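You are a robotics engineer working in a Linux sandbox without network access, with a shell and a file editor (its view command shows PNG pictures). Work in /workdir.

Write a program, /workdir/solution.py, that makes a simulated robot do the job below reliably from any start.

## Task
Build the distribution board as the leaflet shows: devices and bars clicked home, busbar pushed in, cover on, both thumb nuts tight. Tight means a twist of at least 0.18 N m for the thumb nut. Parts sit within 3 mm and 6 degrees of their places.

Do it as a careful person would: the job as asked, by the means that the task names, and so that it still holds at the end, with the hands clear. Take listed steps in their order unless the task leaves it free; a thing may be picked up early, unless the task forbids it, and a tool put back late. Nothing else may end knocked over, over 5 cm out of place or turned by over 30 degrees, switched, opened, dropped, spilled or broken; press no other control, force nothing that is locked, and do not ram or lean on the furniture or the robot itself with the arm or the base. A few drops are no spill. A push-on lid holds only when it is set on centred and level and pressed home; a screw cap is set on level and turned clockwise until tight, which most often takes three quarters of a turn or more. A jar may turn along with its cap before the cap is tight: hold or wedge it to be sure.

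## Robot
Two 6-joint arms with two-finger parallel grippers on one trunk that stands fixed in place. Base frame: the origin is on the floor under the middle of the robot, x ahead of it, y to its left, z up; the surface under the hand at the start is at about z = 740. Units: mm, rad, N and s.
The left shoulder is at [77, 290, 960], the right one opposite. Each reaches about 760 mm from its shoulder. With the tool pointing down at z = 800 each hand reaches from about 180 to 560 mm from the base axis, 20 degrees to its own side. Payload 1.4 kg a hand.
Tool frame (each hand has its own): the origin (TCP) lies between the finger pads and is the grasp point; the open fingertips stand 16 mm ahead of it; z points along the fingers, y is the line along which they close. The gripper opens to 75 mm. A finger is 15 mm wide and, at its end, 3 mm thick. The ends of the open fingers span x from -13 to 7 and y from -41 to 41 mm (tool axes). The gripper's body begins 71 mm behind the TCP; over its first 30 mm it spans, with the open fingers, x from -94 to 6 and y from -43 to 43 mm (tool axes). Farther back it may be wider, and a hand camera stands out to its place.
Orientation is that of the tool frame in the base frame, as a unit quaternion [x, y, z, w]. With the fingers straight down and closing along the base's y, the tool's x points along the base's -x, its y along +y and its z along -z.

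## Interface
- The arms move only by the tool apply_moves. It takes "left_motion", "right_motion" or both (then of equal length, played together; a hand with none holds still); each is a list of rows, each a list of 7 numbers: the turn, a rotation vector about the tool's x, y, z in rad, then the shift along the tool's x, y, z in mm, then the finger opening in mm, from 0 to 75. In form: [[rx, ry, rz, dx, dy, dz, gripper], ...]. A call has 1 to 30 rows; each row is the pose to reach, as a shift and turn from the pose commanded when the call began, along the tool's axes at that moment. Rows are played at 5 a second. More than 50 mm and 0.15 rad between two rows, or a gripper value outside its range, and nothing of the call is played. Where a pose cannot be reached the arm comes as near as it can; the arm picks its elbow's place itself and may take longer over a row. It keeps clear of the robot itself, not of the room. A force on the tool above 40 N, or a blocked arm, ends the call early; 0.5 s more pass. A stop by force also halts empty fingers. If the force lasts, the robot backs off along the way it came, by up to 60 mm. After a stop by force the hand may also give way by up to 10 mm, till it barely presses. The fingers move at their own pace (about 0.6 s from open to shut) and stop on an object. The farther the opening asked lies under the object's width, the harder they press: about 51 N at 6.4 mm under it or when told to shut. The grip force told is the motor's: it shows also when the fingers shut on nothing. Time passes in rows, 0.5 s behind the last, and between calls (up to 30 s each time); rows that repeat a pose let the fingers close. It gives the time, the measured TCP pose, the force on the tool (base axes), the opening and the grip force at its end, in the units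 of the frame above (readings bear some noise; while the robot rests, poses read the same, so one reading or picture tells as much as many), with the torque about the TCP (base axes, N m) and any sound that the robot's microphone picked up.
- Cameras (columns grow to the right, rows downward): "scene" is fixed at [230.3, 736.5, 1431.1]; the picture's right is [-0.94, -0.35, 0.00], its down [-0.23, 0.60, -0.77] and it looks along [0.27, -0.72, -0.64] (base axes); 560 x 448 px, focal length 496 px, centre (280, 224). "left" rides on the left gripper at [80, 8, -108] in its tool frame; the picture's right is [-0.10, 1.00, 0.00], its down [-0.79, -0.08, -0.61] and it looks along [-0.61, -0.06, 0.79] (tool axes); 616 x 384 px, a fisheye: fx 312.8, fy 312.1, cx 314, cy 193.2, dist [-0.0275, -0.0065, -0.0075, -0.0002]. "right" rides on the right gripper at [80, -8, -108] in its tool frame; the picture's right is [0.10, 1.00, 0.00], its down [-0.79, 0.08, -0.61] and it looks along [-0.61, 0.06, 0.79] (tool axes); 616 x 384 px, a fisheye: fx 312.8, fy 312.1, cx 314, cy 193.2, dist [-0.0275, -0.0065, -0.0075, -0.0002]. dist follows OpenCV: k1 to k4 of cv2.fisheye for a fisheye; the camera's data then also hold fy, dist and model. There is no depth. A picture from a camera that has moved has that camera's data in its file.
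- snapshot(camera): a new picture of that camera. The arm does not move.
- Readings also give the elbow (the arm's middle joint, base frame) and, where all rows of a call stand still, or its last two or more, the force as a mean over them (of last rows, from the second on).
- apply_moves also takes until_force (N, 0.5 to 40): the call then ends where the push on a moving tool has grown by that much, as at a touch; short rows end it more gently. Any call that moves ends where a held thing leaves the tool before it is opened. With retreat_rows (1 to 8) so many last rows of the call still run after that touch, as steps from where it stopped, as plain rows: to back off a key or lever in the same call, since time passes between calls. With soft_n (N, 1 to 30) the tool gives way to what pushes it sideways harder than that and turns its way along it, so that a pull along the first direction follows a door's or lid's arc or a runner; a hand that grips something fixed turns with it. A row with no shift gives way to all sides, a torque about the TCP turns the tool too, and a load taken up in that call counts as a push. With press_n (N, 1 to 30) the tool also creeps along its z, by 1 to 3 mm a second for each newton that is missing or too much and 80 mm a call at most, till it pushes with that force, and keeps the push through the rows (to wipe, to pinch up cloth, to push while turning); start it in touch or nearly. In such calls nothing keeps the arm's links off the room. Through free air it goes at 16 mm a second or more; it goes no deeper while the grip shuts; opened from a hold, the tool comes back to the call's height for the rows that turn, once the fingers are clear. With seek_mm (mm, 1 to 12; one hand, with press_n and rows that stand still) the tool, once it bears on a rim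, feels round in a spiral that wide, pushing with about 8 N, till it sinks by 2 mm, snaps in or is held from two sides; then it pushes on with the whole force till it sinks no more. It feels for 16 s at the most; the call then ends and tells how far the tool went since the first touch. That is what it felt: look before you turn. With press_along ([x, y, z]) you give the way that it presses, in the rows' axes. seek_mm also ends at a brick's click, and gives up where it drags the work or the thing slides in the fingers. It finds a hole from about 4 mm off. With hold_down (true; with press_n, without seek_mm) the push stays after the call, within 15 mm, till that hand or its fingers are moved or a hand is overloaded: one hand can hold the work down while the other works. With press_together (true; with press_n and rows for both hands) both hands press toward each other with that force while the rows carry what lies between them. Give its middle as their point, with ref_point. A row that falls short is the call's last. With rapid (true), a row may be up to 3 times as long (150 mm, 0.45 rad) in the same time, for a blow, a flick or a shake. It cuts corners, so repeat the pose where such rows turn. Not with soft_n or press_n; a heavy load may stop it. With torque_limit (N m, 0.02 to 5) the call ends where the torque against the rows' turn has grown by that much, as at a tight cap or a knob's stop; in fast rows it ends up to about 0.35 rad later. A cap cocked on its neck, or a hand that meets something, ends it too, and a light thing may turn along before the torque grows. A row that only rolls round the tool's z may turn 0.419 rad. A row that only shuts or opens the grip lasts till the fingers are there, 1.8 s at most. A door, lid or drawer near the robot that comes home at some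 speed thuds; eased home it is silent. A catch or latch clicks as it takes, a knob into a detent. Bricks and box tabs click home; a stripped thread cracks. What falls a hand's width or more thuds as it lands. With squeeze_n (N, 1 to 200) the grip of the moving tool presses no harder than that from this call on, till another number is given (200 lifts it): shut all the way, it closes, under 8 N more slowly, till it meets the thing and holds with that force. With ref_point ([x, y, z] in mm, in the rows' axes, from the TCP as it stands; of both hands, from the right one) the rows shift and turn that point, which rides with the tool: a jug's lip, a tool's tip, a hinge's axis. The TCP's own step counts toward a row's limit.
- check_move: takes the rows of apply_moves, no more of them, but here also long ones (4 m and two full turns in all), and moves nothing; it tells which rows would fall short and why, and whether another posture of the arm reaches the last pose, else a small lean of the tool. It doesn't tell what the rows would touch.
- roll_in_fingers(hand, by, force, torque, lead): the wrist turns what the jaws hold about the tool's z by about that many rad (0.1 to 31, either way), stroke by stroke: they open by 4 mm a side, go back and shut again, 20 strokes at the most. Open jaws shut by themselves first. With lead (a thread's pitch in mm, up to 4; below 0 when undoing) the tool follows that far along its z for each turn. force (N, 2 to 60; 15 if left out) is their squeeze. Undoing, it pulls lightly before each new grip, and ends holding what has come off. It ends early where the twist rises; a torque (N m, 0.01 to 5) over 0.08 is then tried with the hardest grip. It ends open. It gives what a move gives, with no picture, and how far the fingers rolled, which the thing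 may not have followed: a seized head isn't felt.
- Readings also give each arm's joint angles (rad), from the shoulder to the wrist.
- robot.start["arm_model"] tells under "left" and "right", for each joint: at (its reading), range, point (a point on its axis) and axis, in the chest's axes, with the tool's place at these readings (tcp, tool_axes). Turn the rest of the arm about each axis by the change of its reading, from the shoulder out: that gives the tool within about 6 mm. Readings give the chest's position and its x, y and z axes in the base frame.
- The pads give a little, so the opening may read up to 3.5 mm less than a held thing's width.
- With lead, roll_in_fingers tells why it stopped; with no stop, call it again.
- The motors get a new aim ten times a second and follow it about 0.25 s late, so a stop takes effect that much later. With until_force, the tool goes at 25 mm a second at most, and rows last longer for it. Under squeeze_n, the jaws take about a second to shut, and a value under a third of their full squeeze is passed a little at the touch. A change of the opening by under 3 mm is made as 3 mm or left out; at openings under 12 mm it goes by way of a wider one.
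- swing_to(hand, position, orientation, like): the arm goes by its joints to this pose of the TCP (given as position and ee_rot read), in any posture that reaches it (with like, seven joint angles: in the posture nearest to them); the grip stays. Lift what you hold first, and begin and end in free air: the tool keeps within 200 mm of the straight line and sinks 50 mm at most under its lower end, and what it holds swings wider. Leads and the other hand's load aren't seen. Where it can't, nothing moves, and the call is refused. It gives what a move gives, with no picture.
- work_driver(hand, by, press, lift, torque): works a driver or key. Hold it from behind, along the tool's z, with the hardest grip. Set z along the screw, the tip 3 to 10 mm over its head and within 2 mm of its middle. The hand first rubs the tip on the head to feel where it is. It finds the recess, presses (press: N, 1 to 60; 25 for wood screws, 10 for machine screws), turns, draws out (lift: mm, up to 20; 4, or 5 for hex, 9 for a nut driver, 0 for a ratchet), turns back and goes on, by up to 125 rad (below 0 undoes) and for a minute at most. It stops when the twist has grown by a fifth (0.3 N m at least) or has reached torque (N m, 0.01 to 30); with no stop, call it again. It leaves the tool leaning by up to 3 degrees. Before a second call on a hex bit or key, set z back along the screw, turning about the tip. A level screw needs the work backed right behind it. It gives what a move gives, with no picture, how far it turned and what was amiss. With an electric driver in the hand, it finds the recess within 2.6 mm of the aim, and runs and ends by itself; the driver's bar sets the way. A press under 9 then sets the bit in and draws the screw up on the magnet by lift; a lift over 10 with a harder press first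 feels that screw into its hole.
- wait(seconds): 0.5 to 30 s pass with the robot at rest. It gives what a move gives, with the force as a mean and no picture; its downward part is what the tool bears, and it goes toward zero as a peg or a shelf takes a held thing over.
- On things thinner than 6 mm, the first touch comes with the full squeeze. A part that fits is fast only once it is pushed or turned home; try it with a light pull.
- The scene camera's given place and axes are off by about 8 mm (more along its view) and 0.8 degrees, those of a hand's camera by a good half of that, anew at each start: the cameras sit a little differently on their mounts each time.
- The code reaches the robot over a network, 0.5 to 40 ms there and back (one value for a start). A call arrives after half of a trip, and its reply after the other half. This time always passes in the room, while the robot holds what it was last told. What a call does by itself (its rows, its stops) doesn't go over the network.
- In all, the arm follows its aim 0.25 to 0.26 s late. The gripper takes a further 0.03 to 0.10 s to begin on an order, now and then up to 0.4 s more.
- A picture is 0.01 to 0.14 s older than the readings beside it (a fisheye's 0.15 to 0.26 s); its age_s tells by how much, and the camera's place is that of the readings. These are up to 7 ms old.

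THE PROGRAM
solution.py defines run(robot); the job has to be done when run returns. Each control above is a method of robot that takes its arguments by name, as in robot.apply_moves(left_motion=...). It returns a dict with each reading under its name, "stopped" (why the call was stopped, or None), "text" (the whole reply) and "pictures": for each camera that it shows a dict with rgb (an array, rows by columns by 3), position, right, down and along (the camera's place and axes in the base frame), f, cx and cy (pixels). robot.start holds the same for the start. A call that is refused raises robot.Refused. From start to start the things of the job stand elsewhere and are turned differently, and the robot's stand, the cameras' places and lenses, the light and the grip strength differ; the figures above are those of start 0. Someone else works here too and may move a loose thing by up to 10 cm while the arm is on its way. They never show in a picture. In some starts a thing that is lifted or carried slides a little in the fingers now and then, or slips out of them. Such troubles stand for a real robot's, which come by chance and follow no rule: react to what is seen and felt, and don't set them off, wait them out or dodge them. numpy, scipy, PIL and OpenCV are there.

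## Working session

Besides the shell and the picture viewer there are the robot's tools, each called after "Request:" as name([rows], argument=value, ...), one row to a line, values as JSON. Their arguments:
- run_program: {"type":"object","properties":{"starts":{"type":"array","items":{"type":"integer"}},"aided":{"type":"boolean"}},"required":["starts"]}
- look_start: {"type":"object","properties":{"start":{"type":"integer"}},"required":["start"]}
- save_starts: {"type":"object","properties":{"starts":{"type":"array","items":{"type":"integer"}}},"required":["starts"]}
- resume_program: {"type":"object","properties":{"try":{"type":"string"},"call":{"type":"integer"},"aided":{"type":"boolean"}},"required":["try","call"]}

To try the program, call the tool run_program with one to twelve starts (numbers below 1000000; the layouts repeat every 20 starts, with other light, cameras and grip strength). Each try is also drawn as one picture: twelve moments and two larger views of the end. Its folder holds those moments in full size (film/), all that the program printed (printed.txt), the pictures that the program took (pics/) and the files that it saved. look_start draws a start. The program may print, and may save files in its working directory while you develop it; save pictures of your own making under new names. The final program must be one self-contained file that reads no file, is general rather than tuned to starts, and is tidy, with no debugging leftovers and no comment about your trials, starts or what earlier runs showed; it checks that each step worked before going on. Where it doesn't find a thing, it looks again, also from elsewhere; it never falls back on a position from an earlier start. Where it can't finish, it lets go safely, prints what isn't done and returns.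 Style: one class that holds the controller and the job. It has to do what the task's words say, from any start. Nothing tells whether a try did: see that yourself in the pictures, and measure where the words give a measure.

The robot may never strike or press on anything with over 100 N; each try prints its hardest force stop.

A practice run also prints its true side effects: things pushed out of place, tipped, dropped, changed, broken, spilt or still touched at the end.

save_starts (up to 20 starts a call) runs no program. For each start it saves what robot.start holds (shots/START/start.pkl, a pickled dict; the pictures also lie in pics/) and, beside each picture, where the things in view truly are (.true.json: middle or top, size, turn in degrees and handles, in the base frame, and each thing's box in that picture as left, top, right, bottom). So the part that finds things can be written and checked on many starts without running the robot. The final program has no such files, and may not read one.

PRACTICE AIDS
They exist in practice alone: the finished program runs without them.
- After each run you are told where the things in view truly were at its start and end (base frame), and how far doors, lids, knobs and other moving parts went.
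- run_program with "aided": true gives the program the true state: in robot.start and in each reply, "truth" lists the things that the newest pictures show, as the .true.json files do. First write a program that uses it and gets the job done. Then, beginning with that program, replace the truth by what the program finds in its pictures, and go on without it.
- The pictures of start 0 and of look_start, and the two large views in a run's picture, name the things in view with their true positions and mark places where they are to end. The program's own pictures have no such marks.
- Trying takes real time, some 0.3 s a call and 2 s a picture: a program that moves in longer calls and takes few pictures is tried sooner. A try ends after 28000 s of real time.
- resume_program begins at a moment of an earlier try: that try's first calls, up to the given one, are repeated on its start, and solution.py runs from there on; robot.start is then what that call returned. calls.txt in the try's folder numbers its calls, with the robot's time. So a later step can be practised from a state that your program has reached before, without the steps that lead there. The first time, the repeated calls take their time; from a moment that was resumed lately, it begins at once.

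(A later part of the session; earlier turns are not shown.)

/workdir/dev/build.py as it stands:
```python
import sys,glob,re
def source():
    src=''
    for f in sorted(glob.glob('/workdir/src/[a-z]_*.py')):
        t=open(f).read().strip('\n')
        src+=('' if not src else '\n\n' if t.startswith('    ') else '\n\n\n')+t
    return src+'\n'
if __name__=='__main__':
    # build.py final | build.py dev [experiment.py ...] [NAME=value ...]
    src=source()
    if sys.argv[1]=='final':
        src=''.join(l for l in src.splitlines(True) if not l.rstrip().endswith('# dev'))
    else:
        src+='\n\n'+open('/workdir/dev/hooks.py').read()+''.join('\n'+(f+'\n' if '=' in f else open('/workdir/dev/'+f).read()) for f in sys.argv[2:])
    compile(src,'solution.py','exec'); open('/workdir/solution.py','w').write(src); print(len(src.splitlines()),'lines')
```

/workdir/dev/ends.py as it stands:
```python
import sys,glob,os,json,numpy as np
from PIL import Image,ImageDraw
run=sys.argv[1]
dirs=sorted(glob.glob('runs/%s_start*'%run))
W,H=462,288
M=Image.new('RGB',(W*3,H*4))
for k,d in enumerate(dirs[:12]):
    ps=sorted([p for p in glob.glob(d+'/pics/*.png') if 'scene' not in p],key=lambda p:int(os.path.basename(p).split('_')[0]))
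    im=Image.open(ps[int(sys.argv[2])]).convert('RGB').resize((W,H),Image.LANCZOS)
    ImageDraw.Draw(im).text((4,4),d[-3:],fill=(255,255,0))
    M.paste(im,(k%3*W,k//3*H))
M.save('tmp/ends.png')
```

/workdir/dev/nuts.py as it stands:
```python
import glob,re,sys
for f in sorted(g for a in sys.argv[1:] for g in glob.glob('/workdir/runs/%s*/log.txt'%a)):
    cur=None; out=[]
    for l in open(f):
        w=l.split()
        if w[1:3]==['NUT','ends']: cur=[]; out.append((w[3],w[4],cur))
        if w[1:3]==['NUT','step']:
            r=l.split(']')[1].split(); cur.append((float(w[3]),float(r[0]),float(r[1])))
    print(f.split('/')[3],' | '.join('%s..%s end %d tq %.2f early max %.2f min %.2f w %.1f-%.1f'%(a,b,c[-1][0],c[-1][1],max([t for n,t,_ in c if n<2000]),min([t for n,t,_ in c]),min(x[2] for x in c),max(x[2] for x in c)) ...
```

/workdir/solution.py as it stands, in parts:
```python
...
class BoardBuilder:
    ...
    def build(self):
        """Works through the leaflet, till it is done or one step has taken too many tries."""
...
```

View /workdir/tmp/ends.png

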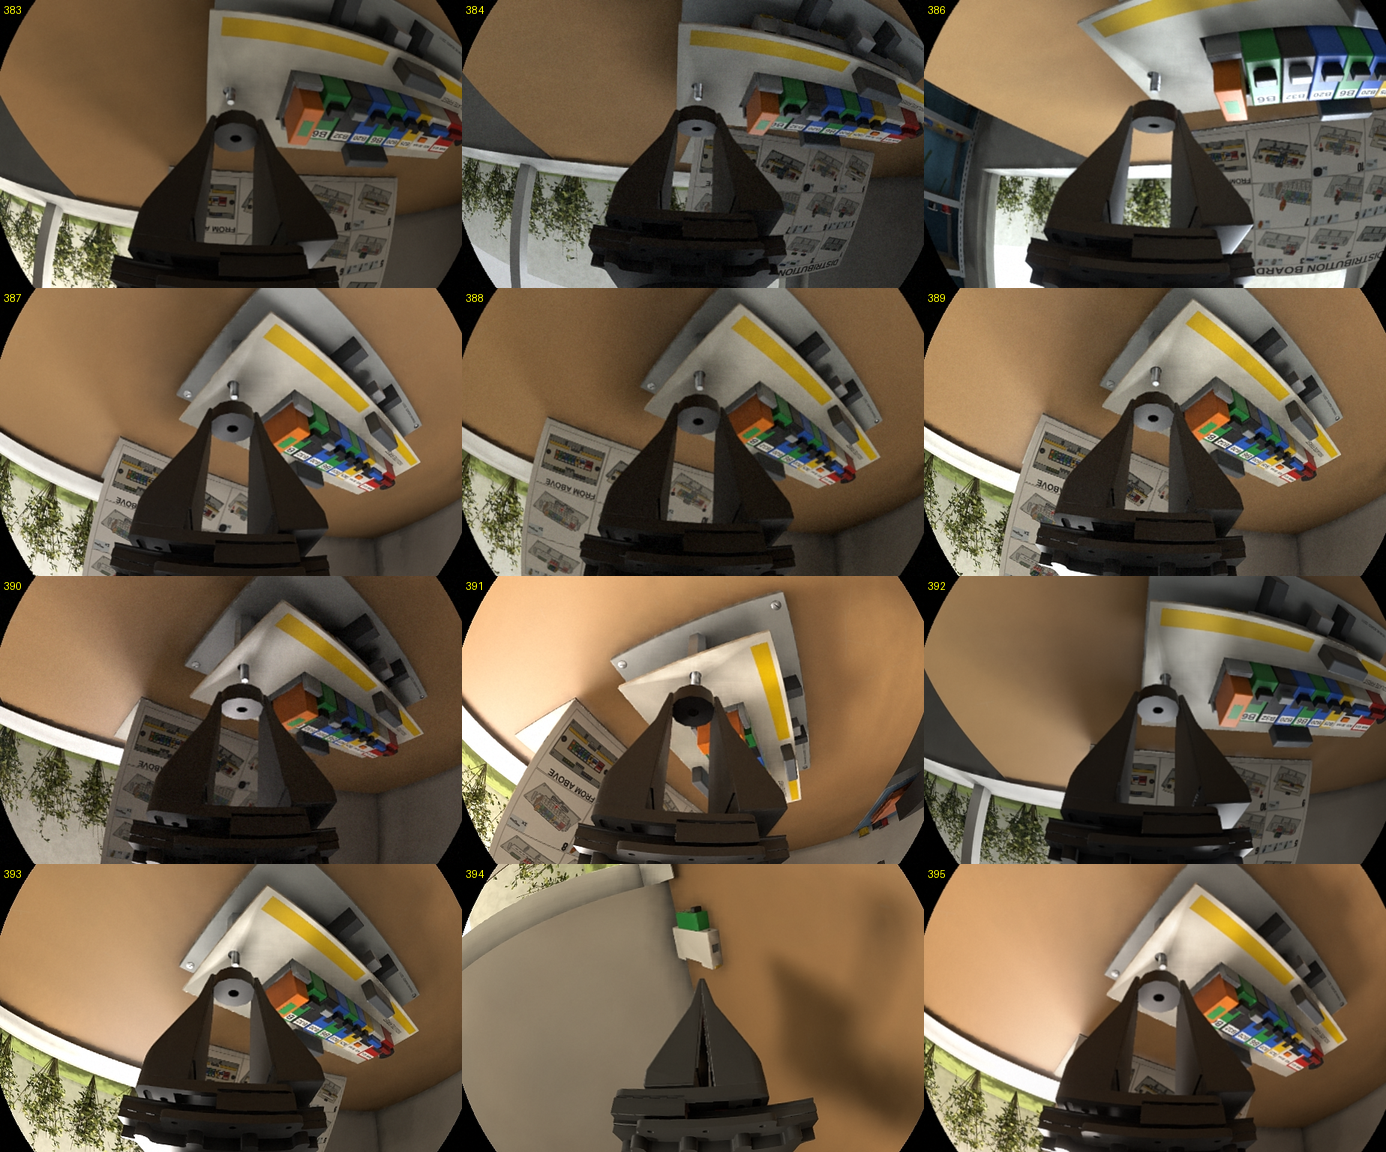

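View /workdir/tmp/bars.png

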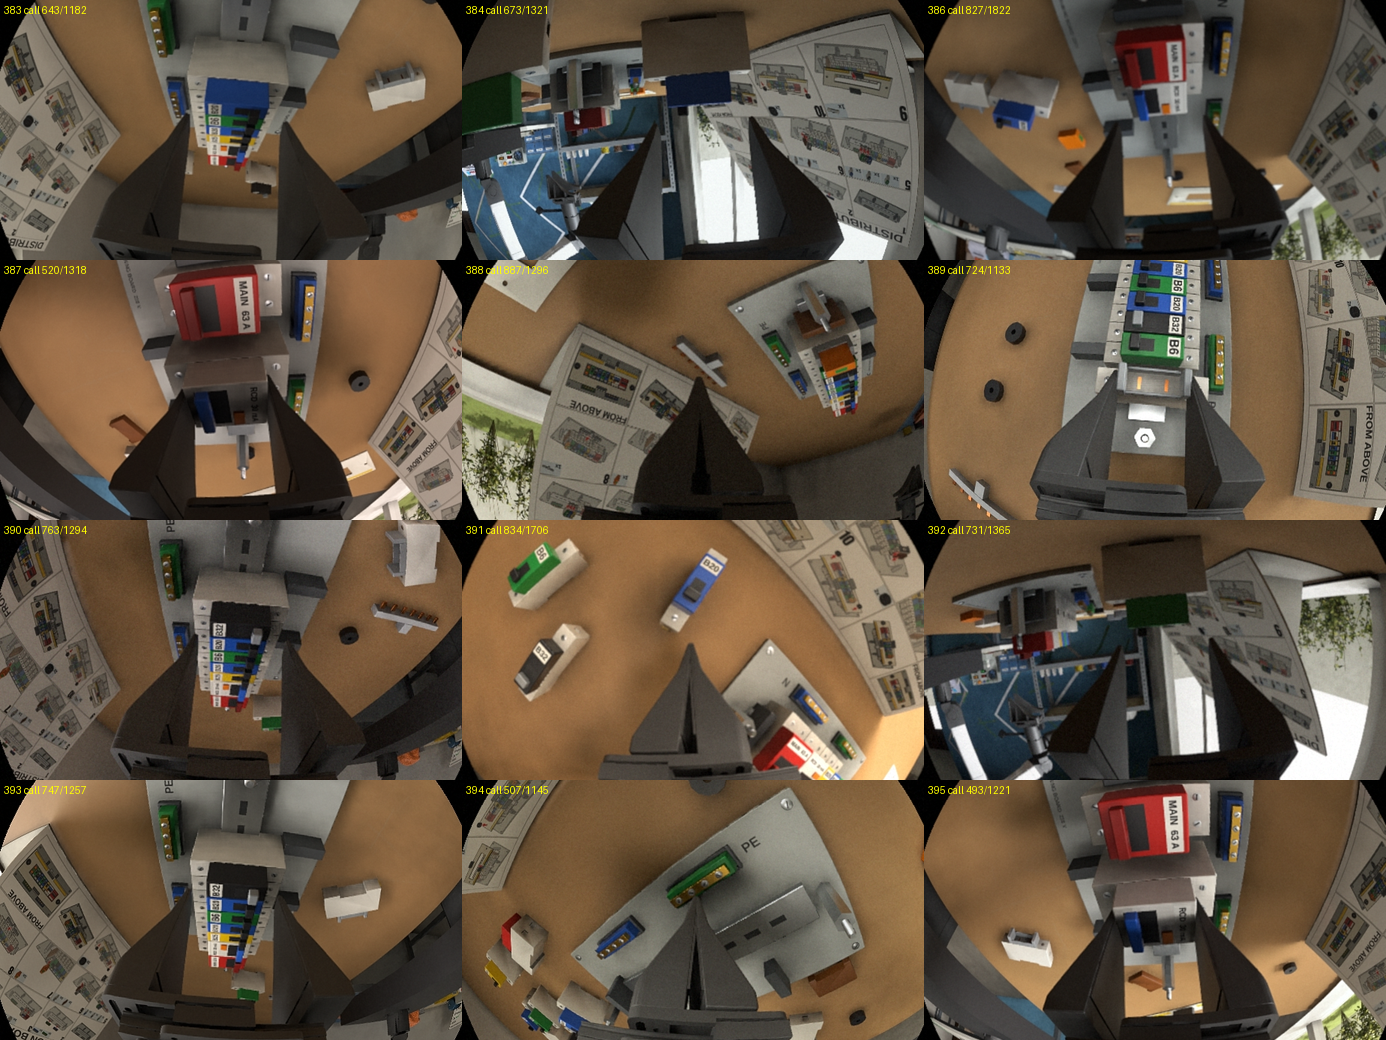

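```bash
cd /workdir && rm -rf tmp/src_2025 && cp -r src tmp/src_2025 && python dev/build.py final && cp solution.py tmp/final_2025.py && python dev/unused.py | grep -v 'self$'; awk 'length>120' solution.py | wc -l; diff tmp/final_1840.py tmp/final_2025.py; python dev/build.py dev LIMIT=3400
```

```text
2462 lines
unused function run
unused function __init__
0
1288a1289,1290
> RISES = (0, 20, 45, 75, 110, 150, 200, 260)  # how high a route may cross
> MARGINS = ((18, 18), (18, 8), (8, 8), (8, 2.5))  # the room it leaves as it crosses, and on its way up and down
1481c1483,1484
<         """Postures that rise, cross over what is in the way and descend, with their clearances, or None."""
---
>         """Postures that rise, cross over what is in the way and descend, with their clearances, or None. The way up
>         and down is direct or, in stages, upright. A part is carried low if it can be, as it may fall."""
1487,1491c1490,1496
<         for margin, rise in itertools.product((18, 8, 2.5) if ends[1] > 0 else (), (0, 20, 45, 75, 110, 150, 200, 260)):
<             tops = [self.raised(arm, angles, levels.min() + rise - level)
<                     for angles, level in zip((start, goal), levels)]
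<             legs = [self.rows_along(arm, np.linspace(*leg, 21), 14)
<                     for leg in (tops, (start, tops[0]), (tops[1], goal))]
---
>         for (over, beside), rise, stages in itertools.product(MARGINS if ends[1] > 0 else (), RISES, (1, 6)):
>             if arm.held and rise > 150 and beside > 8:
>                 continue
>             up, down = (np.array([self.raised(arm, angles, height)
>                                   for height in np.linspace(0, levels.min() + rise - level, stages + 1)])
>                         for angles, level in zip((start, goal), levels))
>             legs = [self.rows_along(arm, leg, 14) for leg in (np.linspace(up[-1], down[-1], 21), up, down[::-1])]
1493c1498
<             for leg, riding, needed in zip(legs, balls, [max(margin, 8), *np.minimum(ends - 2, margin)]):
---
>             for leg, riding, needed in zip(legs, balls, [over, *np.minimum(ends - 2, beside)]):
2552 lines
```

Request:
run_program(starts=[414,402,406,409,401,407,408,403,405,411,434,426])

```text
start 414: the program ran to its end; ended at 1885 s after 1428 calls; force stops 0; side effects: none; picture: runs/054_start414/film.png
truly, at the start (base frame, mm): comb busbar middle [668.0, 24.0, 747.0], turned 93.0 degrees; board cover middle [456.0, -391.0, 751.0], turned 6.0 degrees; main switch middle [649.0, 227.0, 758.0], turned 17.0 degrees; earth leakage breaker middle [465.0, 508.0, 758.0], turned 62.0 degrees; circuit breaker middle [660.0, 337.0, 777.0], turned -89.0 degrees; circuit breaker middle [512.0, 229.0, 777.0], turned -68.0 degrees; circuit breaker middle [330.0, 249.0, 777.0], turned -106.0 degrees; circuit breaker middle [552.0, 401.0, 777.0], turned -124.0 degrees; circuit breaker middle [464.0, 308.0, 777.0],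 turned -86.0 degrees; circuit breaker middle [542.0, 347.0, 777.0], turned -89.0 degrees; arrester socket middle [304.0, -7.0, 749.0], turned -88.0 degrees; end stop middle [387.0, -84.0, 745.0], turned -177.0 degrees; arrester cartridge middle [460.0, -254.0, 747.0], turned 131.0 degrees; neutral bar middle [317.0, -156.0, 747.0], turned 29.0 degrees; earth bar middle [385.0, 76.0, 747.0], turned 85.0 degrees; thumb nut middle [276.0, -96.0, 746.0], turned -130.0 degrees
truly, at the end (base frame, mm): comb busbar middle [448.0, 8.0, 776.0], turned -90.0 degrees; board cover middle [495.0, 21.0, 809.0], turned -90.0 degrees; main switch middle [495.0, 106.0, 788.0], turned -90.0 degrees; earth leakage breaker middle [495.0, 70.0, 788.0], turned -90.0 degrees; circuit breaker middle [495.0, 43.0, 788.0], turned -90.0 degrees; circuit breaker middle [495.0, 25.0, 788.0], turned -90.0 degrees; circuit breaker middle [495.0, -47.0, 788.0], turned -90.0 degrees; circuit breaker middle [495.0, -11.0, 788.0], turned -90.0 degrees; circuit breaker middle [495.0, -29.0, 788.0], turned -90.0 degrees; circuit breaker middle [495.0, 7.0, 788.0], turned -90.0 degrees; arrester socket middle [495.0, -65.0, 782.0], turned -90.0 degrees; end stop middle [495.0, -79.0, 768.0], turned -90.0 degrees; arrester cartridge middle [495.0, -65.0, 813.0], turned -91.0 degrees; thumb nut middle [495.0, 152.0, 807.0], turned -150.0 degrees; thumb nut middle [495.0, -112.0, 807.0], turned -53.0 degrees; folded orange t-shirt middle [-33.0, 739.0, 769.0], turned 1.0 degrees

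start 402: the program ran to its end; ended at 1718 s after 1327 calls; force stops 0; side effects: none; picture: runs/054_start402/film.png
truly, at the start (base frame, mm): comb busbar middle [640.0, -85.0, 747.0], turned -75.0 degrees; board cover middle [512.0, -382.0, 751.0], turned -176.0 degrees; main switch middle [432.0, 163.0, 758.0], turned 87.0 degrees; earth leakage breaker middle [655.0, 171.0, 758.0], turned -87.0 degrees; circuit breaker middle [454.0, 374.0, 777.0], turned -75.0 degrees; circuit breaker middle [561.0, 171.0, 777.0], turned -100.0 degrees; circuit breaker middle [476.0, 236.0, 777.0], turned -91.0 degrees; circuit breaker middle [408.0, 320.0, 777.0], turned -89.0 degrees; circuit breaker middle [448.0, 277.0, 777.0], turned -82.0 degrees; circuit breaker middle [542.0, 289.0, 777.0], turned -120.0 degrees; arrester socket middle [303.0, -28.0, 749.0], turned 45.0 degrees; end stop middle [390.0, -43.0, 745.0], turned 179.0 degrees; arrester cartridge middle [523.0, -269.0, 747.0], turned 41.0 degrees; neutral bar middle [705.0, -264.0, 747.0], turned -26.0 degrees; earth bar middle [226.0, 147.0, 747.0], turned -132.0 degrees; thumb nut middle [625.0, -195.0, 746.0], turned 43.0 degrees
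truly, at the end (base frame, mm): comb busbar middle [448.0, -42.0, 776.0], turned -90.0 degrees; board cover middle [496.0, -31.0, 809.0], turned -90.0 degrees; main switch middle [495.0, 56.0, 788.0], turned -90.0 degrees; earth leakage breaker middle [495.0, 20.0, 788.0], turned -90.0 degrees; circuit breaker middle [495.0, -7.0, 788.0], turned -90.0 degrees; circuit breaker middle [495.0, -25.0, 788.0], turned -90.0 degrees; circuit breaker middle [495.0, -97.0, 788.0], turned -90.0 degrees; circuit breaker middle [495.0, -61.0, 788.0], turned -90.0 degrees; circuit breaker middle [495.0, -79.0, 788.0], turned -90.0 degrees; circuit breaker middle [495.0, -43.0, 788.0], turned -90.0 degrees; arrester socket middle [495.0, -115.0, 782.0], turned -90.0 degrees; end stop middle [495.0, -129.0, 768.0], turned -90.0 degrees; arrester cartridge middle [495.0, -115.0, 813.0], turned -90.0 degrees; thumb nut middle [495.0, -162.0, 807.0], turned 3.0 degrees; thumb nut middle [495.0, 102.0, 807.0], turned 152.0 degrees

start 406: the program ran to its end; ended at 1760 s after 1366 calls; force stops 0; side effects: none; picture: runs/054_start406/film.png
truly, at the start (base frame, mm): comb busbar middle [624.0, -80.0, 747.0], turned 86.0 degrees; board cover middle [632.0, -418.0, 751.0], turned -12.0 degrees; main switch middle [506.0, 442.0, 758.0], turned 59.0 degrees; earth leakage breaker middle [666.0, 278.0, 758.0], turned -36.0 degrees; circuit breaker middle [454.0, 365.0, 777.0], turned -92.0 degrees; circuit breaker middle [556.0, 160.0, 777.0], turned -114.0 degrees; circuit breaker middle [353.0, 220.0, 777.0], turned -68.0 degrees; circuit breaker middle [531.0, 325.0, 777.0], turned -83.0 degrees; circuit breaker middle [369.0, 269.0, 777.0], turned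 -94.0 degrees; circuit breaker middle [479.0, 266.0, 777.0], turned -102.0 degrees; arrester socket middle [319.0, 30.0, 749.0], turned 96.0 degrees; end stop middle [325.0, -217.0, 745.0], turned -167.0 degrees; arrester cartridge middle [353.0, -115.0, 747.0], turned -177.0 degrees; neutral bar middle [608.0, -245.0, 747.0], turned -1.0 degrees; earth bar middle [470.0, 190.0, 747.0], turned 48.0 degrees; thumb nut middle [686.0, -286.0, 746.0], turned -170.0 degrees
truly, at the end (base frame, mm): comb busbar middle [448.0, -42.0, 776.0], turned -90.0 degrees; board cover middle [495.0, -31.0, 809.0], turned -90.0 degrees; main switch middle [495.0, 56.0, 788.0], turned -90.0 degrees; earth leakage breaker middle [495.0, 20.0, 788.0], turned -90.0 degrees; circuit breaker middle [495.0, -7.0, 788.0], turned -90.0 degrees; circuit breaker middle [495.0, -61.0, 788.0], turned -90.0 degrees; circuit breaker middle [495.0, -97.0, 788.0], turned -90.0 degrees; circuit breaker middle [495.0, -25.0, 788.0], turned -90.0 degrees; circuit breaker middle [495.0, -79.0, 788.0], turned -90.0 degrees; circuit breaker middle [495.0, -43.0, 788.0], turned -90.0 degrees; arrester socket middle [495.0, -115.0, 782.0], turned -90.0 degrees; end stop middle [495.0, -129.0, 768.0], turned -91.0 degrees; arrester cartridge middle [495.0, -115.0, 813.0], turned -90.0 degrees; thumb nut middle [495.0, -162.0, 807.0], turned 107.0 degrees; thumb nut middle [495.0, 102.0, 807.0], turned 150.0 degrees

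start 409: the program ran to its end; ended at 1462 s after 1113 calls; force stops 0; side effects: none; picture: runs/054_start409/film.png
truly, at the start (base frame, mm): comb busbar middle [625.0, -40.0, 747.0], turned 96.0 degrees; board cover middle [506.0, -412.0, 751.0], turned 8.0 degrees; main switch middle [361.0, 163.0, 777.0], turned -81.0 degrees; earth leakage breaker middle [575.0, 216.0, 777.0], turned -85.0 degrees; circuit breaker middle [568.0, 328.0, 777.0], turned -82.0 degrees; circuit breaker middle [569.0, 165.0, 777.0], turned -84.0 degrees; circuit breaker middle [407.0, 215.0, 777.0], turned -84.0 degrees; circuit breaker middle [451.0, 376.0, 777.0], turned -63.0 degrees; circuit breaker middle [385.0, 314.0, 777.0], turned -81.0 degrees; circuit breaker middle [532.0, 281.0, 777.0], turned -95.0 degrees; arrester socket middle [324.0, 37.0, 749.0], turned 24.0 degrees; end stop middle [554.0, -232.0, 745.0], turned -98.0 degrees; arrester cartridge middle [737.0, -284.0, 747.0], turned 35.0 degrees; neutral bar middle [511.0, -294.0, 747.0], turned -172.0 degrees; earth bar middle [653.0, 310.0, 747.0], turned 13.0 degrees; thumb nut middle [315.0, -131.0, 746.0], turned -113.0 degrees
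truly, at the end (base frame, mm): comb busbar middle [448.0, -43.0, 776.0], turned -90.0 degrees; board cover middle [495.0, -29.0, 809.0], turned -91.0 degrees; main switch middle [495.0, 56.0, 788.0], turned -90.0 degrees; earth leakage breaker middle [495.0, 20.0, 788.0], turned -90.0 degrees; circuit breaker middle [495.0, -7.0, 788.0], turned -90.0 degrees; circuit breaker middle [495.0, -25.0, 788.0], turned -90.0 degrees; circuit breaker middle [495.0, -97.0, 788.0], turned -90.0 degrees; circuit breaker middle [495.0, -61.0, 788.0], turned -90.0 degrees; circuit breaker middle [495.0, -79.0, 788.0], turned -90.0 degrees; circuit breaker middle [495.0, -43.0, 788.0], turned -90.0 degrees; arrester socket middle [495.0, -115.0, 782.0], turned -90.0 degrees; end stop middle [495.0, -129.0, 768.0], turned -90.0 degrees; arrester cartridge middle [495.0, -115.0, 813.0], turned -90.0 degrees; thumb nut middle [495.0, 102.0, 807.0], turned -33.0 degrees; thumb nut middle [495.0, -162.0, 807.0], turned -84.0 degrees; folded orange t-shirt middle [-33.0, 689.0, 769.0], turned 1.0 degrees

start 401: the program ran to its end; ended at 1510 s after 1143 calls; force stops 0; side effects: none; picture: runs/054_start401/film.png
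truly, at the start (base frame, mm): comb busbar middle [292.0, -39.0, 747.0], turned 146.0 degrees; board cover middle [523.0, -412.0, 751.0], turned -160.0 degrees; main switch middle [684.0, 323.0, 758.0], turned -112.0 degrees; earth leakage breaker middle [590.0, 214.0, 777.0], turned -97.0 degrees; circuit breaker middle [552.0, 362.0, 777.0], turned -67.0 degrees; circuit breaker middle [639.0, 74.0, 777.0], turned -110.0 degrees; circuit breaker middle [477.0, 216.0, 777.0], turned -115.0 degrees; circuit breaker middle [340.0, 339.0, 777.0], turned -77.0 degrees; circuit breaker middle [448.0, 305.0, 777.0], turned -68.0 degrees; circuit breaker middle [552.0, 282.0, 777.0], turned -91.0 degrees; arrester socket middle [331.0, 94.0, 749.0], turned 105.0 degrees; end stop middle [591.0, -231.0, 745.0], turned -13.0 degrees; arrester cartridge middle [259.0, -182.0, 747.0], turned 148.0 degrees; neutral bar middle [613.0, -71.0, 747.0], turned -101.0 degrees; earth bar middle [399.0, 212.0, 747.0], turned -84.0 degrees; thumb nut middle [331.0, -239.0, 746.0], turned -105.0 degrees
truly, at the end (base frame, mm): comb busbar middle [448.0, -45.0, 776.0], turned -90.0 degrees; board cover middle [495.0, -29.0, 809.0], turned -90.0 degrees; main switch middle [495.0, 56.0, 788.0], turned -90.0 degrees; earth leakage breaker middle [495.0, 20.0, 788.0], turned -90.0 degrees; circuit breaker middle [495.0, -7.0, 788.0], turned -90.0 degrees; circuit breaker middle [495.0, -61.0, 788.0], turned -90.0 degrees; circuit breaker middle [495.0, -97.0, 788.0], turned -90.0 degrees; circuit breaker middle [495.0, -25.0, 788.0], turned -90.0 degrees; circuit breaker middle [495.0, -79.0, 788.0], turned -90.0 degrees; circuit breaker middle [495.0, -43.0, 788.0], turned -90.0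 degrees; arrester socket middle [495.0, -115.0, 782.0], turned -90.0 degrees; end stop middle [495.0, -129.0, 768.0], turned -90.0 degrees; arrester cartridge middle [495.0, -115.0, 813.0], turned -90.0 degrees; thumb nut middle [495.0, 102.0, 807.0], turned -87.0 degrees; thumb nut middle [495.0, -162.0, 807.0], turned 126.0 degrees

start 407: the program ran to its end; ended at 1685 s after 1291 calls; force stops 0; side effects: none; picture: runs/054_start407/film.png
truly, at the start (base frame, mm): comb busbar middle [635.0, 103.0, 747.0], turned 99.0 degrees; board cover middle [632.0, -332.0, 751.0], turned 34.0 degrees; main switch middle [334.0, 1.0, 758.0], turned 176.0 degrees; earth leakage breaker middle [444.0, 489.0, 758.0], turned -161.0 degrees; circuit breaker middle [580.0, 406.0, 777.0], turned -108.0 degrees; circuit breaker middle [466.0, 236.0, 777.0], turned -87.0 degrees; circuit breaker middle [570.0, 256.0, 777.0], turned -65.0 degrees; circuit breaker middle [352.0, 306.0, 777.0], turned -68.0 degrees; circuit breaker middle [335.0, 242.0, 777.0], turned -94.0 degrees; circuit breaker middle [442.0, 324.0, 777.0], turned -127.0 degrees; arrester socket middle [336.0, -170.0, 749.0], turned 120.0 degrees; end stop middle [329.0, -89.0, 745.0], turned 21.0 degrees; arrester cartridge middle [338.0, -281.0, 747.0], turned 64.0 degrees; neutral bar middle [649.0, -145.0, 747.0], turned -29.0 degrees; earth bar middle [328.0, 111.0, 747.0], turned 14.0 degrees; thumb nut middle [498.0, -158.0, 746.0], turned -129.0 degrees
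truly, at the end (base frame, mm): comb busbar middle [448.0, 8.0, 776.0], turned -90.0 degrees; board cover middle [495.0, 19.0, 809.0], turned -90.0 degrees; main switch middle [495.0, 106.0, 788.0], turned -90.0 degrees; earth leakage breaker middle [495.0, 70.0, 788.0], turned -90.0 degrees; circuit breaker middle [495.0, 43.0, 788.0], turned -90.0 degrees; circuit breaker middle [495.0, 25.0, 788.0], turned -90.0 degrees; circuit breaker middle [495.0, 7.0, 788.0], turned -90.0 degrees; circuit breaker middle [495.0, -11.0, 788.0], turned -90.0 degrees; circuit breaker middle [495.0, -29.0, 788.0], turned -90.0 degrees; circuit breaker middle [495.0, -47.0, 788.0], turned -89.0 degrees; arrester socket middle [495.0, -65.0, 782.0], turned -90.0 degrees; end stop middle [495.0, -79.0, 768.0], turned -90.0 degrees; arrester cartridge middle [495.0, -65.0, 813.0], turned -90.0 degrees; thumb nut middle [495.0, 152.0, 807.0], turned 20.0 degrees; thumb nut middle [495.0, -112.0, 807.0], turned -59.0 degrees

start 408: the program ran to its end; ended at 1558 s after 1157 calls; force stops 0; side effects: none; picture: runs/054_start408/film.png
truly, at the start (base frame, mm): comb busbar middle [626.0, -170.0, 747.0], turned -97.0 degrees; board cover middle [585.0, -380.0, 751.0], turned -4.0 degrees; main switch middle [432.0, 438.0, 758.0], turned 68.0 degrees; earth leakage breaker middle [250.0, 282.0, 758.0], turned -107.0 degrees; circuit breaker middle [572.0, 353.0, 777.0], turned -116.0 degrees; circuit breaker middle [538.0, 153.0, 777.0], turned -87.0 degrees; circuit breaker middle [431.0, 169.0, 777.0], turned -92.0 degrees; circuit breaker middle [468.0, 351.0, 777.0], turned -81.0 degrees; circuit breaker middle [452.0, 262.0, 777.0], turned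 -90.0 degrees; circuit breaker middle [529.0, 215.0, 777.0], turned -90.0 degrees; arrester socket middle [242.0, -88.0, 749.0], turned -113.0 degrees; end stop middle [330.0, 74.0, 745.0], turned -8.0 degrees; arrester cartridge middle [308.0, 1.0, 747.0], turned 136.0 degrees; neutral bar middle [470.0, -215.0, 747.0], turned 18.0 degrees; earth bar middle [621.0, -2.0, 747.0], turned -89.0 degrees; thumb nut middle [386.0, -254.0, 746.0], turned 36.0 degrees
truly, at the end (base frame, mm): comb busbar middle [448.0, -42.0, 776.0], turned -90.0 degrees; board cover middle [496.0, -31.0, 809.0], turned -90.0 degrees; main switch middle [495.0, 56.0, 788.0], turned -90.0 degrees; earth leakage breaker middle [495.0, 20.0, 788.0], turned -90.0 degrees; circuit breaker middle [495.0, -7.0, 788.0], turned -90.0 degrees; circuit breaker middle [495.0, -25.0, 788.0], turned -90.0 degrees; circuit breaker middle [495.0, -97.0, 788.0], turned -90.0 degrees; circuit breaker middle [495.0, -61.0, 788.0], turned -90.0 degrees; circuit breaker middle [495.0, -79.0, 788.0], turned -90.0 degrees; circuit breaker middle [495.0, -43.0, 788.0], turned -90.0 degrees; arrester socket middle [495.0, -115.0, 782.0], turned -89.0 degrees; arrester cartridge middle [495.0, -115.0, 814.0], turned -90.0 degrees; thumb nut middle [495.0, 102.0, 807.0], turned 91.0 degrees; thumb nut middle [495.0, -162.0, 807.0], turned 39.0 degrees; folded orange t-shirt middle [-33.0, 689.0, 769.0], turned 1.0 degrees

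start 403: the program ran to its end; ended at 1558 s after 1190 calls; force stops 0; side effects: none; picture: runs/054_start403/film.png
truly, at the start (base frame, mm): comb busbar middle [643.0, -132.0, 747.0], turned -90.0 degrees; board cover middle [622.0, -460.0, 751.0], turned 173.0 degrees; main switch middle [341.0, 158.0, 758.0], turned -116.0 degrees; earth leakage breaker middle [460.0, 121.0, 758.0], turned 157.0 degrees; circuit breaker middle [553.0, 290.0, 777.0], turned -70.0 degrees; circuit breaker middle [638.0, 31.0, 777.0], turned -95.0 degrees; circuit breaker middle [487.0, 188.0, 777.0], turned -85.0 degrees; circuit breaker middle [420.0, 325.0, 777.0], turned -81.0 degrees; circuit breaker middle [408.0, 251.0, 777.0], turned -117.0 degrees; circuit breaker middle [596.0, 200.0, 777.0], turned -94.0 degrees; arrester socket middle [310.0, -96.0, 749.0], turned 161.0 degrees; end stop middle [598.0, -286.0, 745.0], turned -133.0 degrees; arrester cartridge middle [339.0, -305.0, 747.0], turned 86.0 degrees; neutral bar middle [488.0, -293.0, 747.0], turned -174.0 degrees; earth bar middle [643.0, 133.0, 747.0], turned 147.0 degrees; thumb nut middle [359.0, -226.0, 746.0], turned -79.0 degrees
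truly, at the end (base frame, mm): comb busbar middle [448.0, -91.0, 776.0], turned -90.0 degrees; board cover middle [495.0, -79.0, 809.0], turned -90.0 degrees; main switch middle [495.0, 6.0, 788.0], turned -90.0 degrees; earth leakage breaker middle [495.0, -30.0, 788.0], turned -90.0 degrees; circuit breaker middle [495.0, -57.0, 788.0], turned -90.0 degrees; circuit breaker middle [495.0, -111.0, 788.0], turned -90.0 degrees; circuit breaker middle [495.0, -93.0, 788.0], turned -90.0 degrees; circuit breaker middle [495.0, -75.0, 788.0], turned -90.0 degrees; circuit breaker middle [495.0, -129.0, 788.0], turned -90.0 degrees; circuit breaker middle [495.0, -147.0, 788.0], turned -90.0 degrees; arrester socket middle [495.0, -165.0, 782.0], turned -90.0 degrees; end stop middle [495.0, -179.0, 768.0], turned -90.0 degrees; arrester cartridge middle [495.0, -165.0, 814.0], turned -90.0 degrees; thumb nut middle [495.0, -212.0, 807.0], turned 176.0 degrees; thumb nut middle [495.0, 52.0, 807.0], turned -87.0 degrees

start 405: the program ran to its end; ended at 1755 s after 1355 calls; force stops 0; side effects: none; picture: runs/054_start405/film.png
truly, at the start (base frame, mm): comb busbar middle [331.0, -195.0, 747.0], turned -178.0 degrees; board cover middle [550.0, -487.0, 751.0], turned -169.0 degrees; main switch middle [263.0, 238.0, 758.0], turned -148.0 degrees; earth leakage breaker middle [334.0, 378.0, 758.0], turned 95.0 degrees; circuit breaker middle [541.0, 323.0, 777.0], turned -67.0 degrees; circuit breaker middle [496.0, 123.0, 777.0], turned -105.0 degrees; circuit breaker middle [376.0, 164.0, 777.0], turned -58.0 degrees; circuit breaker middle [518.0, 191.0, 777.0], turned -84.0 degrees; circuit breaker middle [437.0, 237.0,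 777.0], turned -105.0 degrees; circuit breaker middle [620.0, 207.0, 777.0], turned -88.0 degrees; arrester socket middle [716.0, -308.0, 749.0], turned 174.0 degrees; end stop middle [313.0, -378.0, 745.0], turned -116.0 degrees; arrester cartridge middle [321.0, -85.0, 747.0], turned 64.0 degrees; neutral bar middle [633.0, 107.0, 747.0], turned 93.0 degrees; earth bar middle [627.0, 283.0, 747.0], turned 86.0 degrees; thumb nut middle [633.0, -180.0, 746.0], turned -66.0 degrees
truly, at the end (base frame, mm): comb busbar middle [448.0, -93.0, 776.0], turned -90.0 degrees; board cover middle [494.0, -81.0, 809.0], turned -90.0 degrees; main switch middle [495.0, 6.0, 788.0], turned -91.0 degrees; earth leakage breaker middle [495.0, -30.0, 788.0], turned -90.0 degrees; circuit breaker middle [495.0, -57.0, 788.0], turned -90.0 degrees; circuit breaker middle [495.0, -111.0, 788.0], turned -90.0 degrees; circuit breaker middle [495.0, -93.0, 788.0], turned -90.0 degrees; circuit breaker middle [495.0, -75.0, 788.0], turned -90.0 degrees; circuit breaker middle [495.0, -129.0, 788.0], turned -89.0 degrees; circuit breaker middle [495.0, -147.0, 788.0], turned -90.0 degrees; arrester socket middle [495.0, -165.0, 782.0], turned -90.0 degrees; arrester cartridge middle [495.0, -165.0, 813.0], turned -91.0 degrees; thumb nut middle [495.0, -212.0, 807.0], turned 157.0 degrees; thumb nut middle [495.0, 52.0, 807.0], turned -119.0 degrees

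start 411: the program ran to its end; ended at 2021 s after 1480 calls; force stops 0; side effects: none; picture: runs/054_start411/film.png
truly, at the start (base frame, mm): comb busbar middle [661.0, -84.0, 747.0], turned 91.0 degrees; board cover middle [656.0, -487.0, 751.0], turned 0.0 degrees; main switch middle [533.0, 364.0, 758.0], turned 118.0 degrees; earth leakage breaker middle [709.0, 340.0, 758.0], turned -179.0 degrees; circuit breaker middle [627.0, 269.0, 777.0], turned -92.0 degrees; circuit breaker middle [604.0, 161.0, 777.0], turned -82.0 degrees; circuit breaker middle [480.0, 153.0, 777.0], turned -99.0 degrees; circuit breaker middle [369.0, 209.0, 777.0], turned -91.0 degrees; circuit breaker middle [473.0, 219.0, 777.0], turned -93.0 degrees; circuit breaker middle [529.0, 278.0, 777.0], turned -104.0 degrees; arrester socket middle [418.0, -82.0, 749.0], turned -168.0 degrees; end stop middle [385.0, 62.0, 745.0], turned 62.0 degrees; arrester cartridge middle [456.0, -323.0, 747.0], turned 5.0 degrees; neutral bar middle [629.0, -267.0, 747.0], turned -156.0 degrees; earth bar middle [292.0, 120.0, 747.0], turned -91.0 degrees; thumb nut middle [347.0, -200.0, 746.0], turned 179.0 degrees
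truly, at the end (base frame, mm): comb busbar middle [497.0, -94.0, 776.0], turned -90.0 degrees; board cover middle [545.0, -79.0, 809.0], turned -90.0 degrees; main switch middle [545.0, 6.0, 788.0], turned -90.0 degrees; earth leakage breaker middle [545.0, -30.0, 788.0], turned -90.0 degrees; circuit breaker middle [545.0, -57.0, 788.0], turned -90.0 degrees; circuit breaker middle [545.0, -111.0, 788.0], turned -90.0 degrees; circuit breaker middle [545.0, -93.0, 788.0], turned -90.0 degrees; circuit breaker middle [545.0, -75.0, 788.0], turned -90.0 degrees; circuit breaker middle [545.0, -129.0, 788.0], turned -89.0 degrees; circuit breaker middle [545.0, -147.0, 788.0], turned -89.0 degrees; arrester socket middle [545.0, -165.0, 782.0], turned -90.0 degrees; end stop middle [545.0, -179.0, 768.0], turned -90.0 degrees; arrester cartridge middle [545.0, -165.0, 813.0], turned -90.0 degrees; thumb nut middle [545.0, 52.0, 807.0], turned 172.0 degrees; thumb nut middle [545.0, -212.0, 807.0], turned 62.0 degrees; folded orange t-shirt middle [17.0, 639.0, 769.0], turned 1.0 degrees

start 434: the program ran to its end; ended at 1822 s after 1402 calls; force stops 0; side effects: none; picture: runs/054_start434/film.png
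truly, at the start (base frame, mm): comb busbar middle [668.0, 24.0, 747.0], turned 93.0 degrees; board cover middle [456.0, -391.0, 751.0], turned 6.0 degrees; main switch middle [649.0, 227.0, 758.0], turned 17.0 degrees; earth leakage breaker middle [465.0, 508.0, 758.0], turned 62.0 degrees; circuit breaker middle [660.0, 337.0, 777.0], turned -89.0 degrees; circuit breaker middle [512.0, 229.0, 777.0], turned -68.0 degrees; circuit breaker middle [330.0, 249.0, 777.0], turned -106.0 degrees; circuit breaker middle [552.0, 401.0, 777.0], turned -124.0 degrees; circuit breaker middle [464.0, 308.0, 777.0], turned -86.0 degrees; circuit breaker middle [542.0, 347.0, 777.0], turned -89.0 degrees; arrester socket middle [304.0, -7.0, 749.0], turned -88.0 degrees; end stop middle [387.0, -84.0, 745.0], turned -177.0 degrees; arrester cartridge middle [460.0, -254.0, 747.0], turned 131.0 degrees; neutral bar middle [317.0, -156.0, 747.0], turned 29.0 degrees; earth bar middle [385.0, 76.0, 747.0], turned 85.0 degrees; thumb nut middle [276.0, -96.0, 746.0], turned -130.0 degrees
truly, at the end (base frame, mm): comb busbar middle [448.0, 8.0, 776.0], turned -90.0 degrees; board cover middle [496.0, 19.0, 809.0], turned -90.0 degrees; main switch middle [495.0, 106.0, 788.0], turned -90.0 degrees; earth leakage breaker middle [495.0, 70.0, 788.0], turned -90.0 degrees; circuit breaker middle [495.0, 43.0, 788.0], turned -90.0 degrees; circuit breaker middle [495.0, 25.0, 788.0], turned -90.0 degrees; circuit breaker middle [495.0, -47.0, 788.0], turned -90.0 degrees; circuit breaker middle [495.0, -11.0, 788.0], turned -90.0 degrees; circuit breaker middle [495.0, -29.0, 788.0], turned -90.0 degrees; circuit breaker middle [495.0, 7.0, 788.0], turned -90.0 degrees; arrester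 socket middle [495.0, -65.0, 782.0], turned -90.0 degrees; end stop middle [495.0, -79.0, 768.0], turned -90.0 degrees; arrester cartridge middle [495.0, -66.0, 814.0], turned -90.0 degrees; thumb nut middle [495.0, 152.0, 807.0], turned -143.0 degrees; thumb nut middle [495.0, -112.0, 807.0], turned -65.0 degrees

start 426: the program ran to its end; ended at 1859 s after 1416 calls; force stops 0; side effects: none; picture: runs/054_start426/film.png
truly, at the start (base frame, mm): comb busbar middle [625.0, -79.0, 747.0], turned 86.0 degrees; board cover middle [632.0, -418.0, 751.0], turned -12.0 degrees; main switch middle [506.0, 443.0, 758.0], turned 59.0 degrees; earth leakage breaker middle [666.0, 278.0, 758.0], turned -36.0 degrees; circuit breaker middle [454.0, 365.0, 777.0], turned -92.0 degrees; circuit breaker middle [556.0, 161.0, 777.0], turned -114.0 degrees; circuit breaker middle [353.0, 220.0, 777.0], turned -68.0 degrees; circuit breaker middle [531.0, 325.0, 777.0], turned -83.0 degrees; circuit breaker middle [369.0, 269.0, 777.0], turned -94.0 degrees; circuit breaker middle [479.0, 266.0, 777.0], turned -102.0 degrees; arrester socket middle [319.0, 30.0, 749.0], turned 96.0 degrees; end stop middle [325.0, -217.0, 745.0], turned -167.0 degrees; arrester cartridge middle [353.0, -115.0, 747.0], turned -177.0 degrees; neutral bar middle [608.0, -245.0, 747.0], turned -1.0 degrees; earth bar middle [470.0, 190.0, 747.0], turned 48.0 degrees; thumb nut middle [686.0, -286.0, 746.0], turned -170.0 degrees
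truly, at the end (base frame, mm): comb busbar middle [448.0, -41.0, 776.0], turned -90.0 degrees; board cover middle [495.0, -31.0, 809.0], turned -90.0 degrees; main switch middle [495.0, 56.0, 788.0], turned -90.0 degrees; earth leakage breaker middle [495.0, 20.0, 788.0], turned -90.0 degrees; circuit breaker middle [495.0, -7.0, 788.0], turned -90.0 degrees; circuit breaker middle [495.0, -61.0, 788.0], turned -90.0 degrees; circuit breaker middle [495.0, -97.0, 788.0], turned -90.0 degrees; circuit breaker middle [495.0, -25.0, 788.0], turned -90.0 degrees; circuit breaker middle [495.0, -79.0, 788.0], turned -90.0 degrees; circuit breaker middle [495.0, -43.0, 788.0], turned -90.0 degrees; arrester socket middle [495.0, -115.0, 782.0], turned -90.0 degrees; arrester cartridge middle [495.0, -115.0, 813.0], turned -91.0 degrees; thumb nut middle [495.0, -162.0, 807.0], turned 176.0 degrees; thumb nut middle [495.0, 102.0, 807.0], turned 155.0 degrees; folded orange t-shirt middle [-33.0, 689.0, 769.0], turned 1.0 degrees
```

```bash
cd /workdir && python dev/build.py final && cmp solution.py tmp/final_2025.py
python dev/nuts.py 054 | sed -E 's/ early max/ e/g; s/ min -?[0-9.]+ w [0-9.-]+//g'; for d in runs/054_start*; do s=${d##*/}; echo "${s##*start}: $(grep -E ' (LOST|PUTBACK|BLOCKED|AUDIT|NO ROUTE|NONE|GRIP WONT)|heard: pop' $d/log.txt | sed -E 's/^([0-9]+)\.[0-9] +/\1 /; s/#.*heard/heard/' | cut -c1-26 | tr '\n' ';')"; done; python dev/drops.py 'runs/054*/log.txt'; python dev/ends.py 054 -1
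```

```text
2462 lines
054_start401 90..-135 end 2232 tq 0.59 e 0.08 | 55..-125 end 2191 tq 0.52 e 0.10
054_start402 120..-105 end 2231 tq 0.52 e 0.09 | 65..-115 end 2216 tq 0.71 e 0.08
054_start403 85..-95 end 2200 tq 0.60 e 0.08 | 80..-100 end 2238 tq 0.68 e 0.11
054_start405 50..-85 end 2327 tq 0.71 e 0.13 | 55..-125 end 2195 tq 0.60 e 0.09
054_start406 75..-105 end 2213 tq 0.59 e 0.09 | 130..-50 end 2206 tq 0.54 e 0.10
054_start407 125..-100 end 2227 tq 0.57 e 0.09 | 65..-115 end 2187 tq 0.55 e 0.10
054_start408 115..-110 end 2200 tq 0.53 e 0.07 | 100..-125 end 2225 tq 0.55 e 0.17
054_start409 90..-135 end 2221 tq 0.52 e 0.23 | 60..-120 end 2211 tq 0.53 e 0.08
054_start411 35..-55 end 2208 tq 0.53 e 0.08 | 150..-75 end 2231 tq 0.60 e 0.14
054_start414 80..-100 end 2217 tq 0.52 e 0.08 | 70..-110 end 2225 tq 0.70 e 0.10
054_start426 75..-105 end 2183 tq 0.52 e 0.09 | 130..-50 end 50 tq 0.03 e 0.03 | 60..-120 end 2221 tq 0.58 e 0.10
054_start434 80..-100 end 2211 tq 0.57 e 0.08 | 70..-110 end 2237 tq 0.52 e 0.07
401: 
402: 
403: 
405: 1498 PUTBACK thumb nut Tru;
406: 498 LOST main switch 0.0 3;573 LOST earth leakage bre;
407: 
408: 
409: 
411: 294 PUTBACK neutral bar Tr;469 LOST earth bar 0.0 56.;587 LOST main switch 0.0 3;745 LOST yellow breaker 0.;1184 LOST arrester socket ;
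414: 307 LOST neutral bar 0.0 5;1227 LOST arrester cartrid;
426: 542 LOST earth leakage bre;1548 LOST thumb nut 5.2 25;
434: 517 LOST main switch 0.0 4;634 PUTBACK earth leakage ;
054 406 main sw 5/17 z 806>931 mv 60 d 49
054 411 earth b 8/18 z 775>806 mv 200 d 85
054 411 main sw 4/17 z 806>899 mv 84 d 76
054 411 yellow  5/24 z 783>902 mv 26 d 39
054 414 neutral 15/24 z 770>825 mv 403 d 69
054 414 arreste 7/7 z 770>786 mv 243 d 66
054 434 main sw 4/24 z 783>894 mv 4 d 16
```

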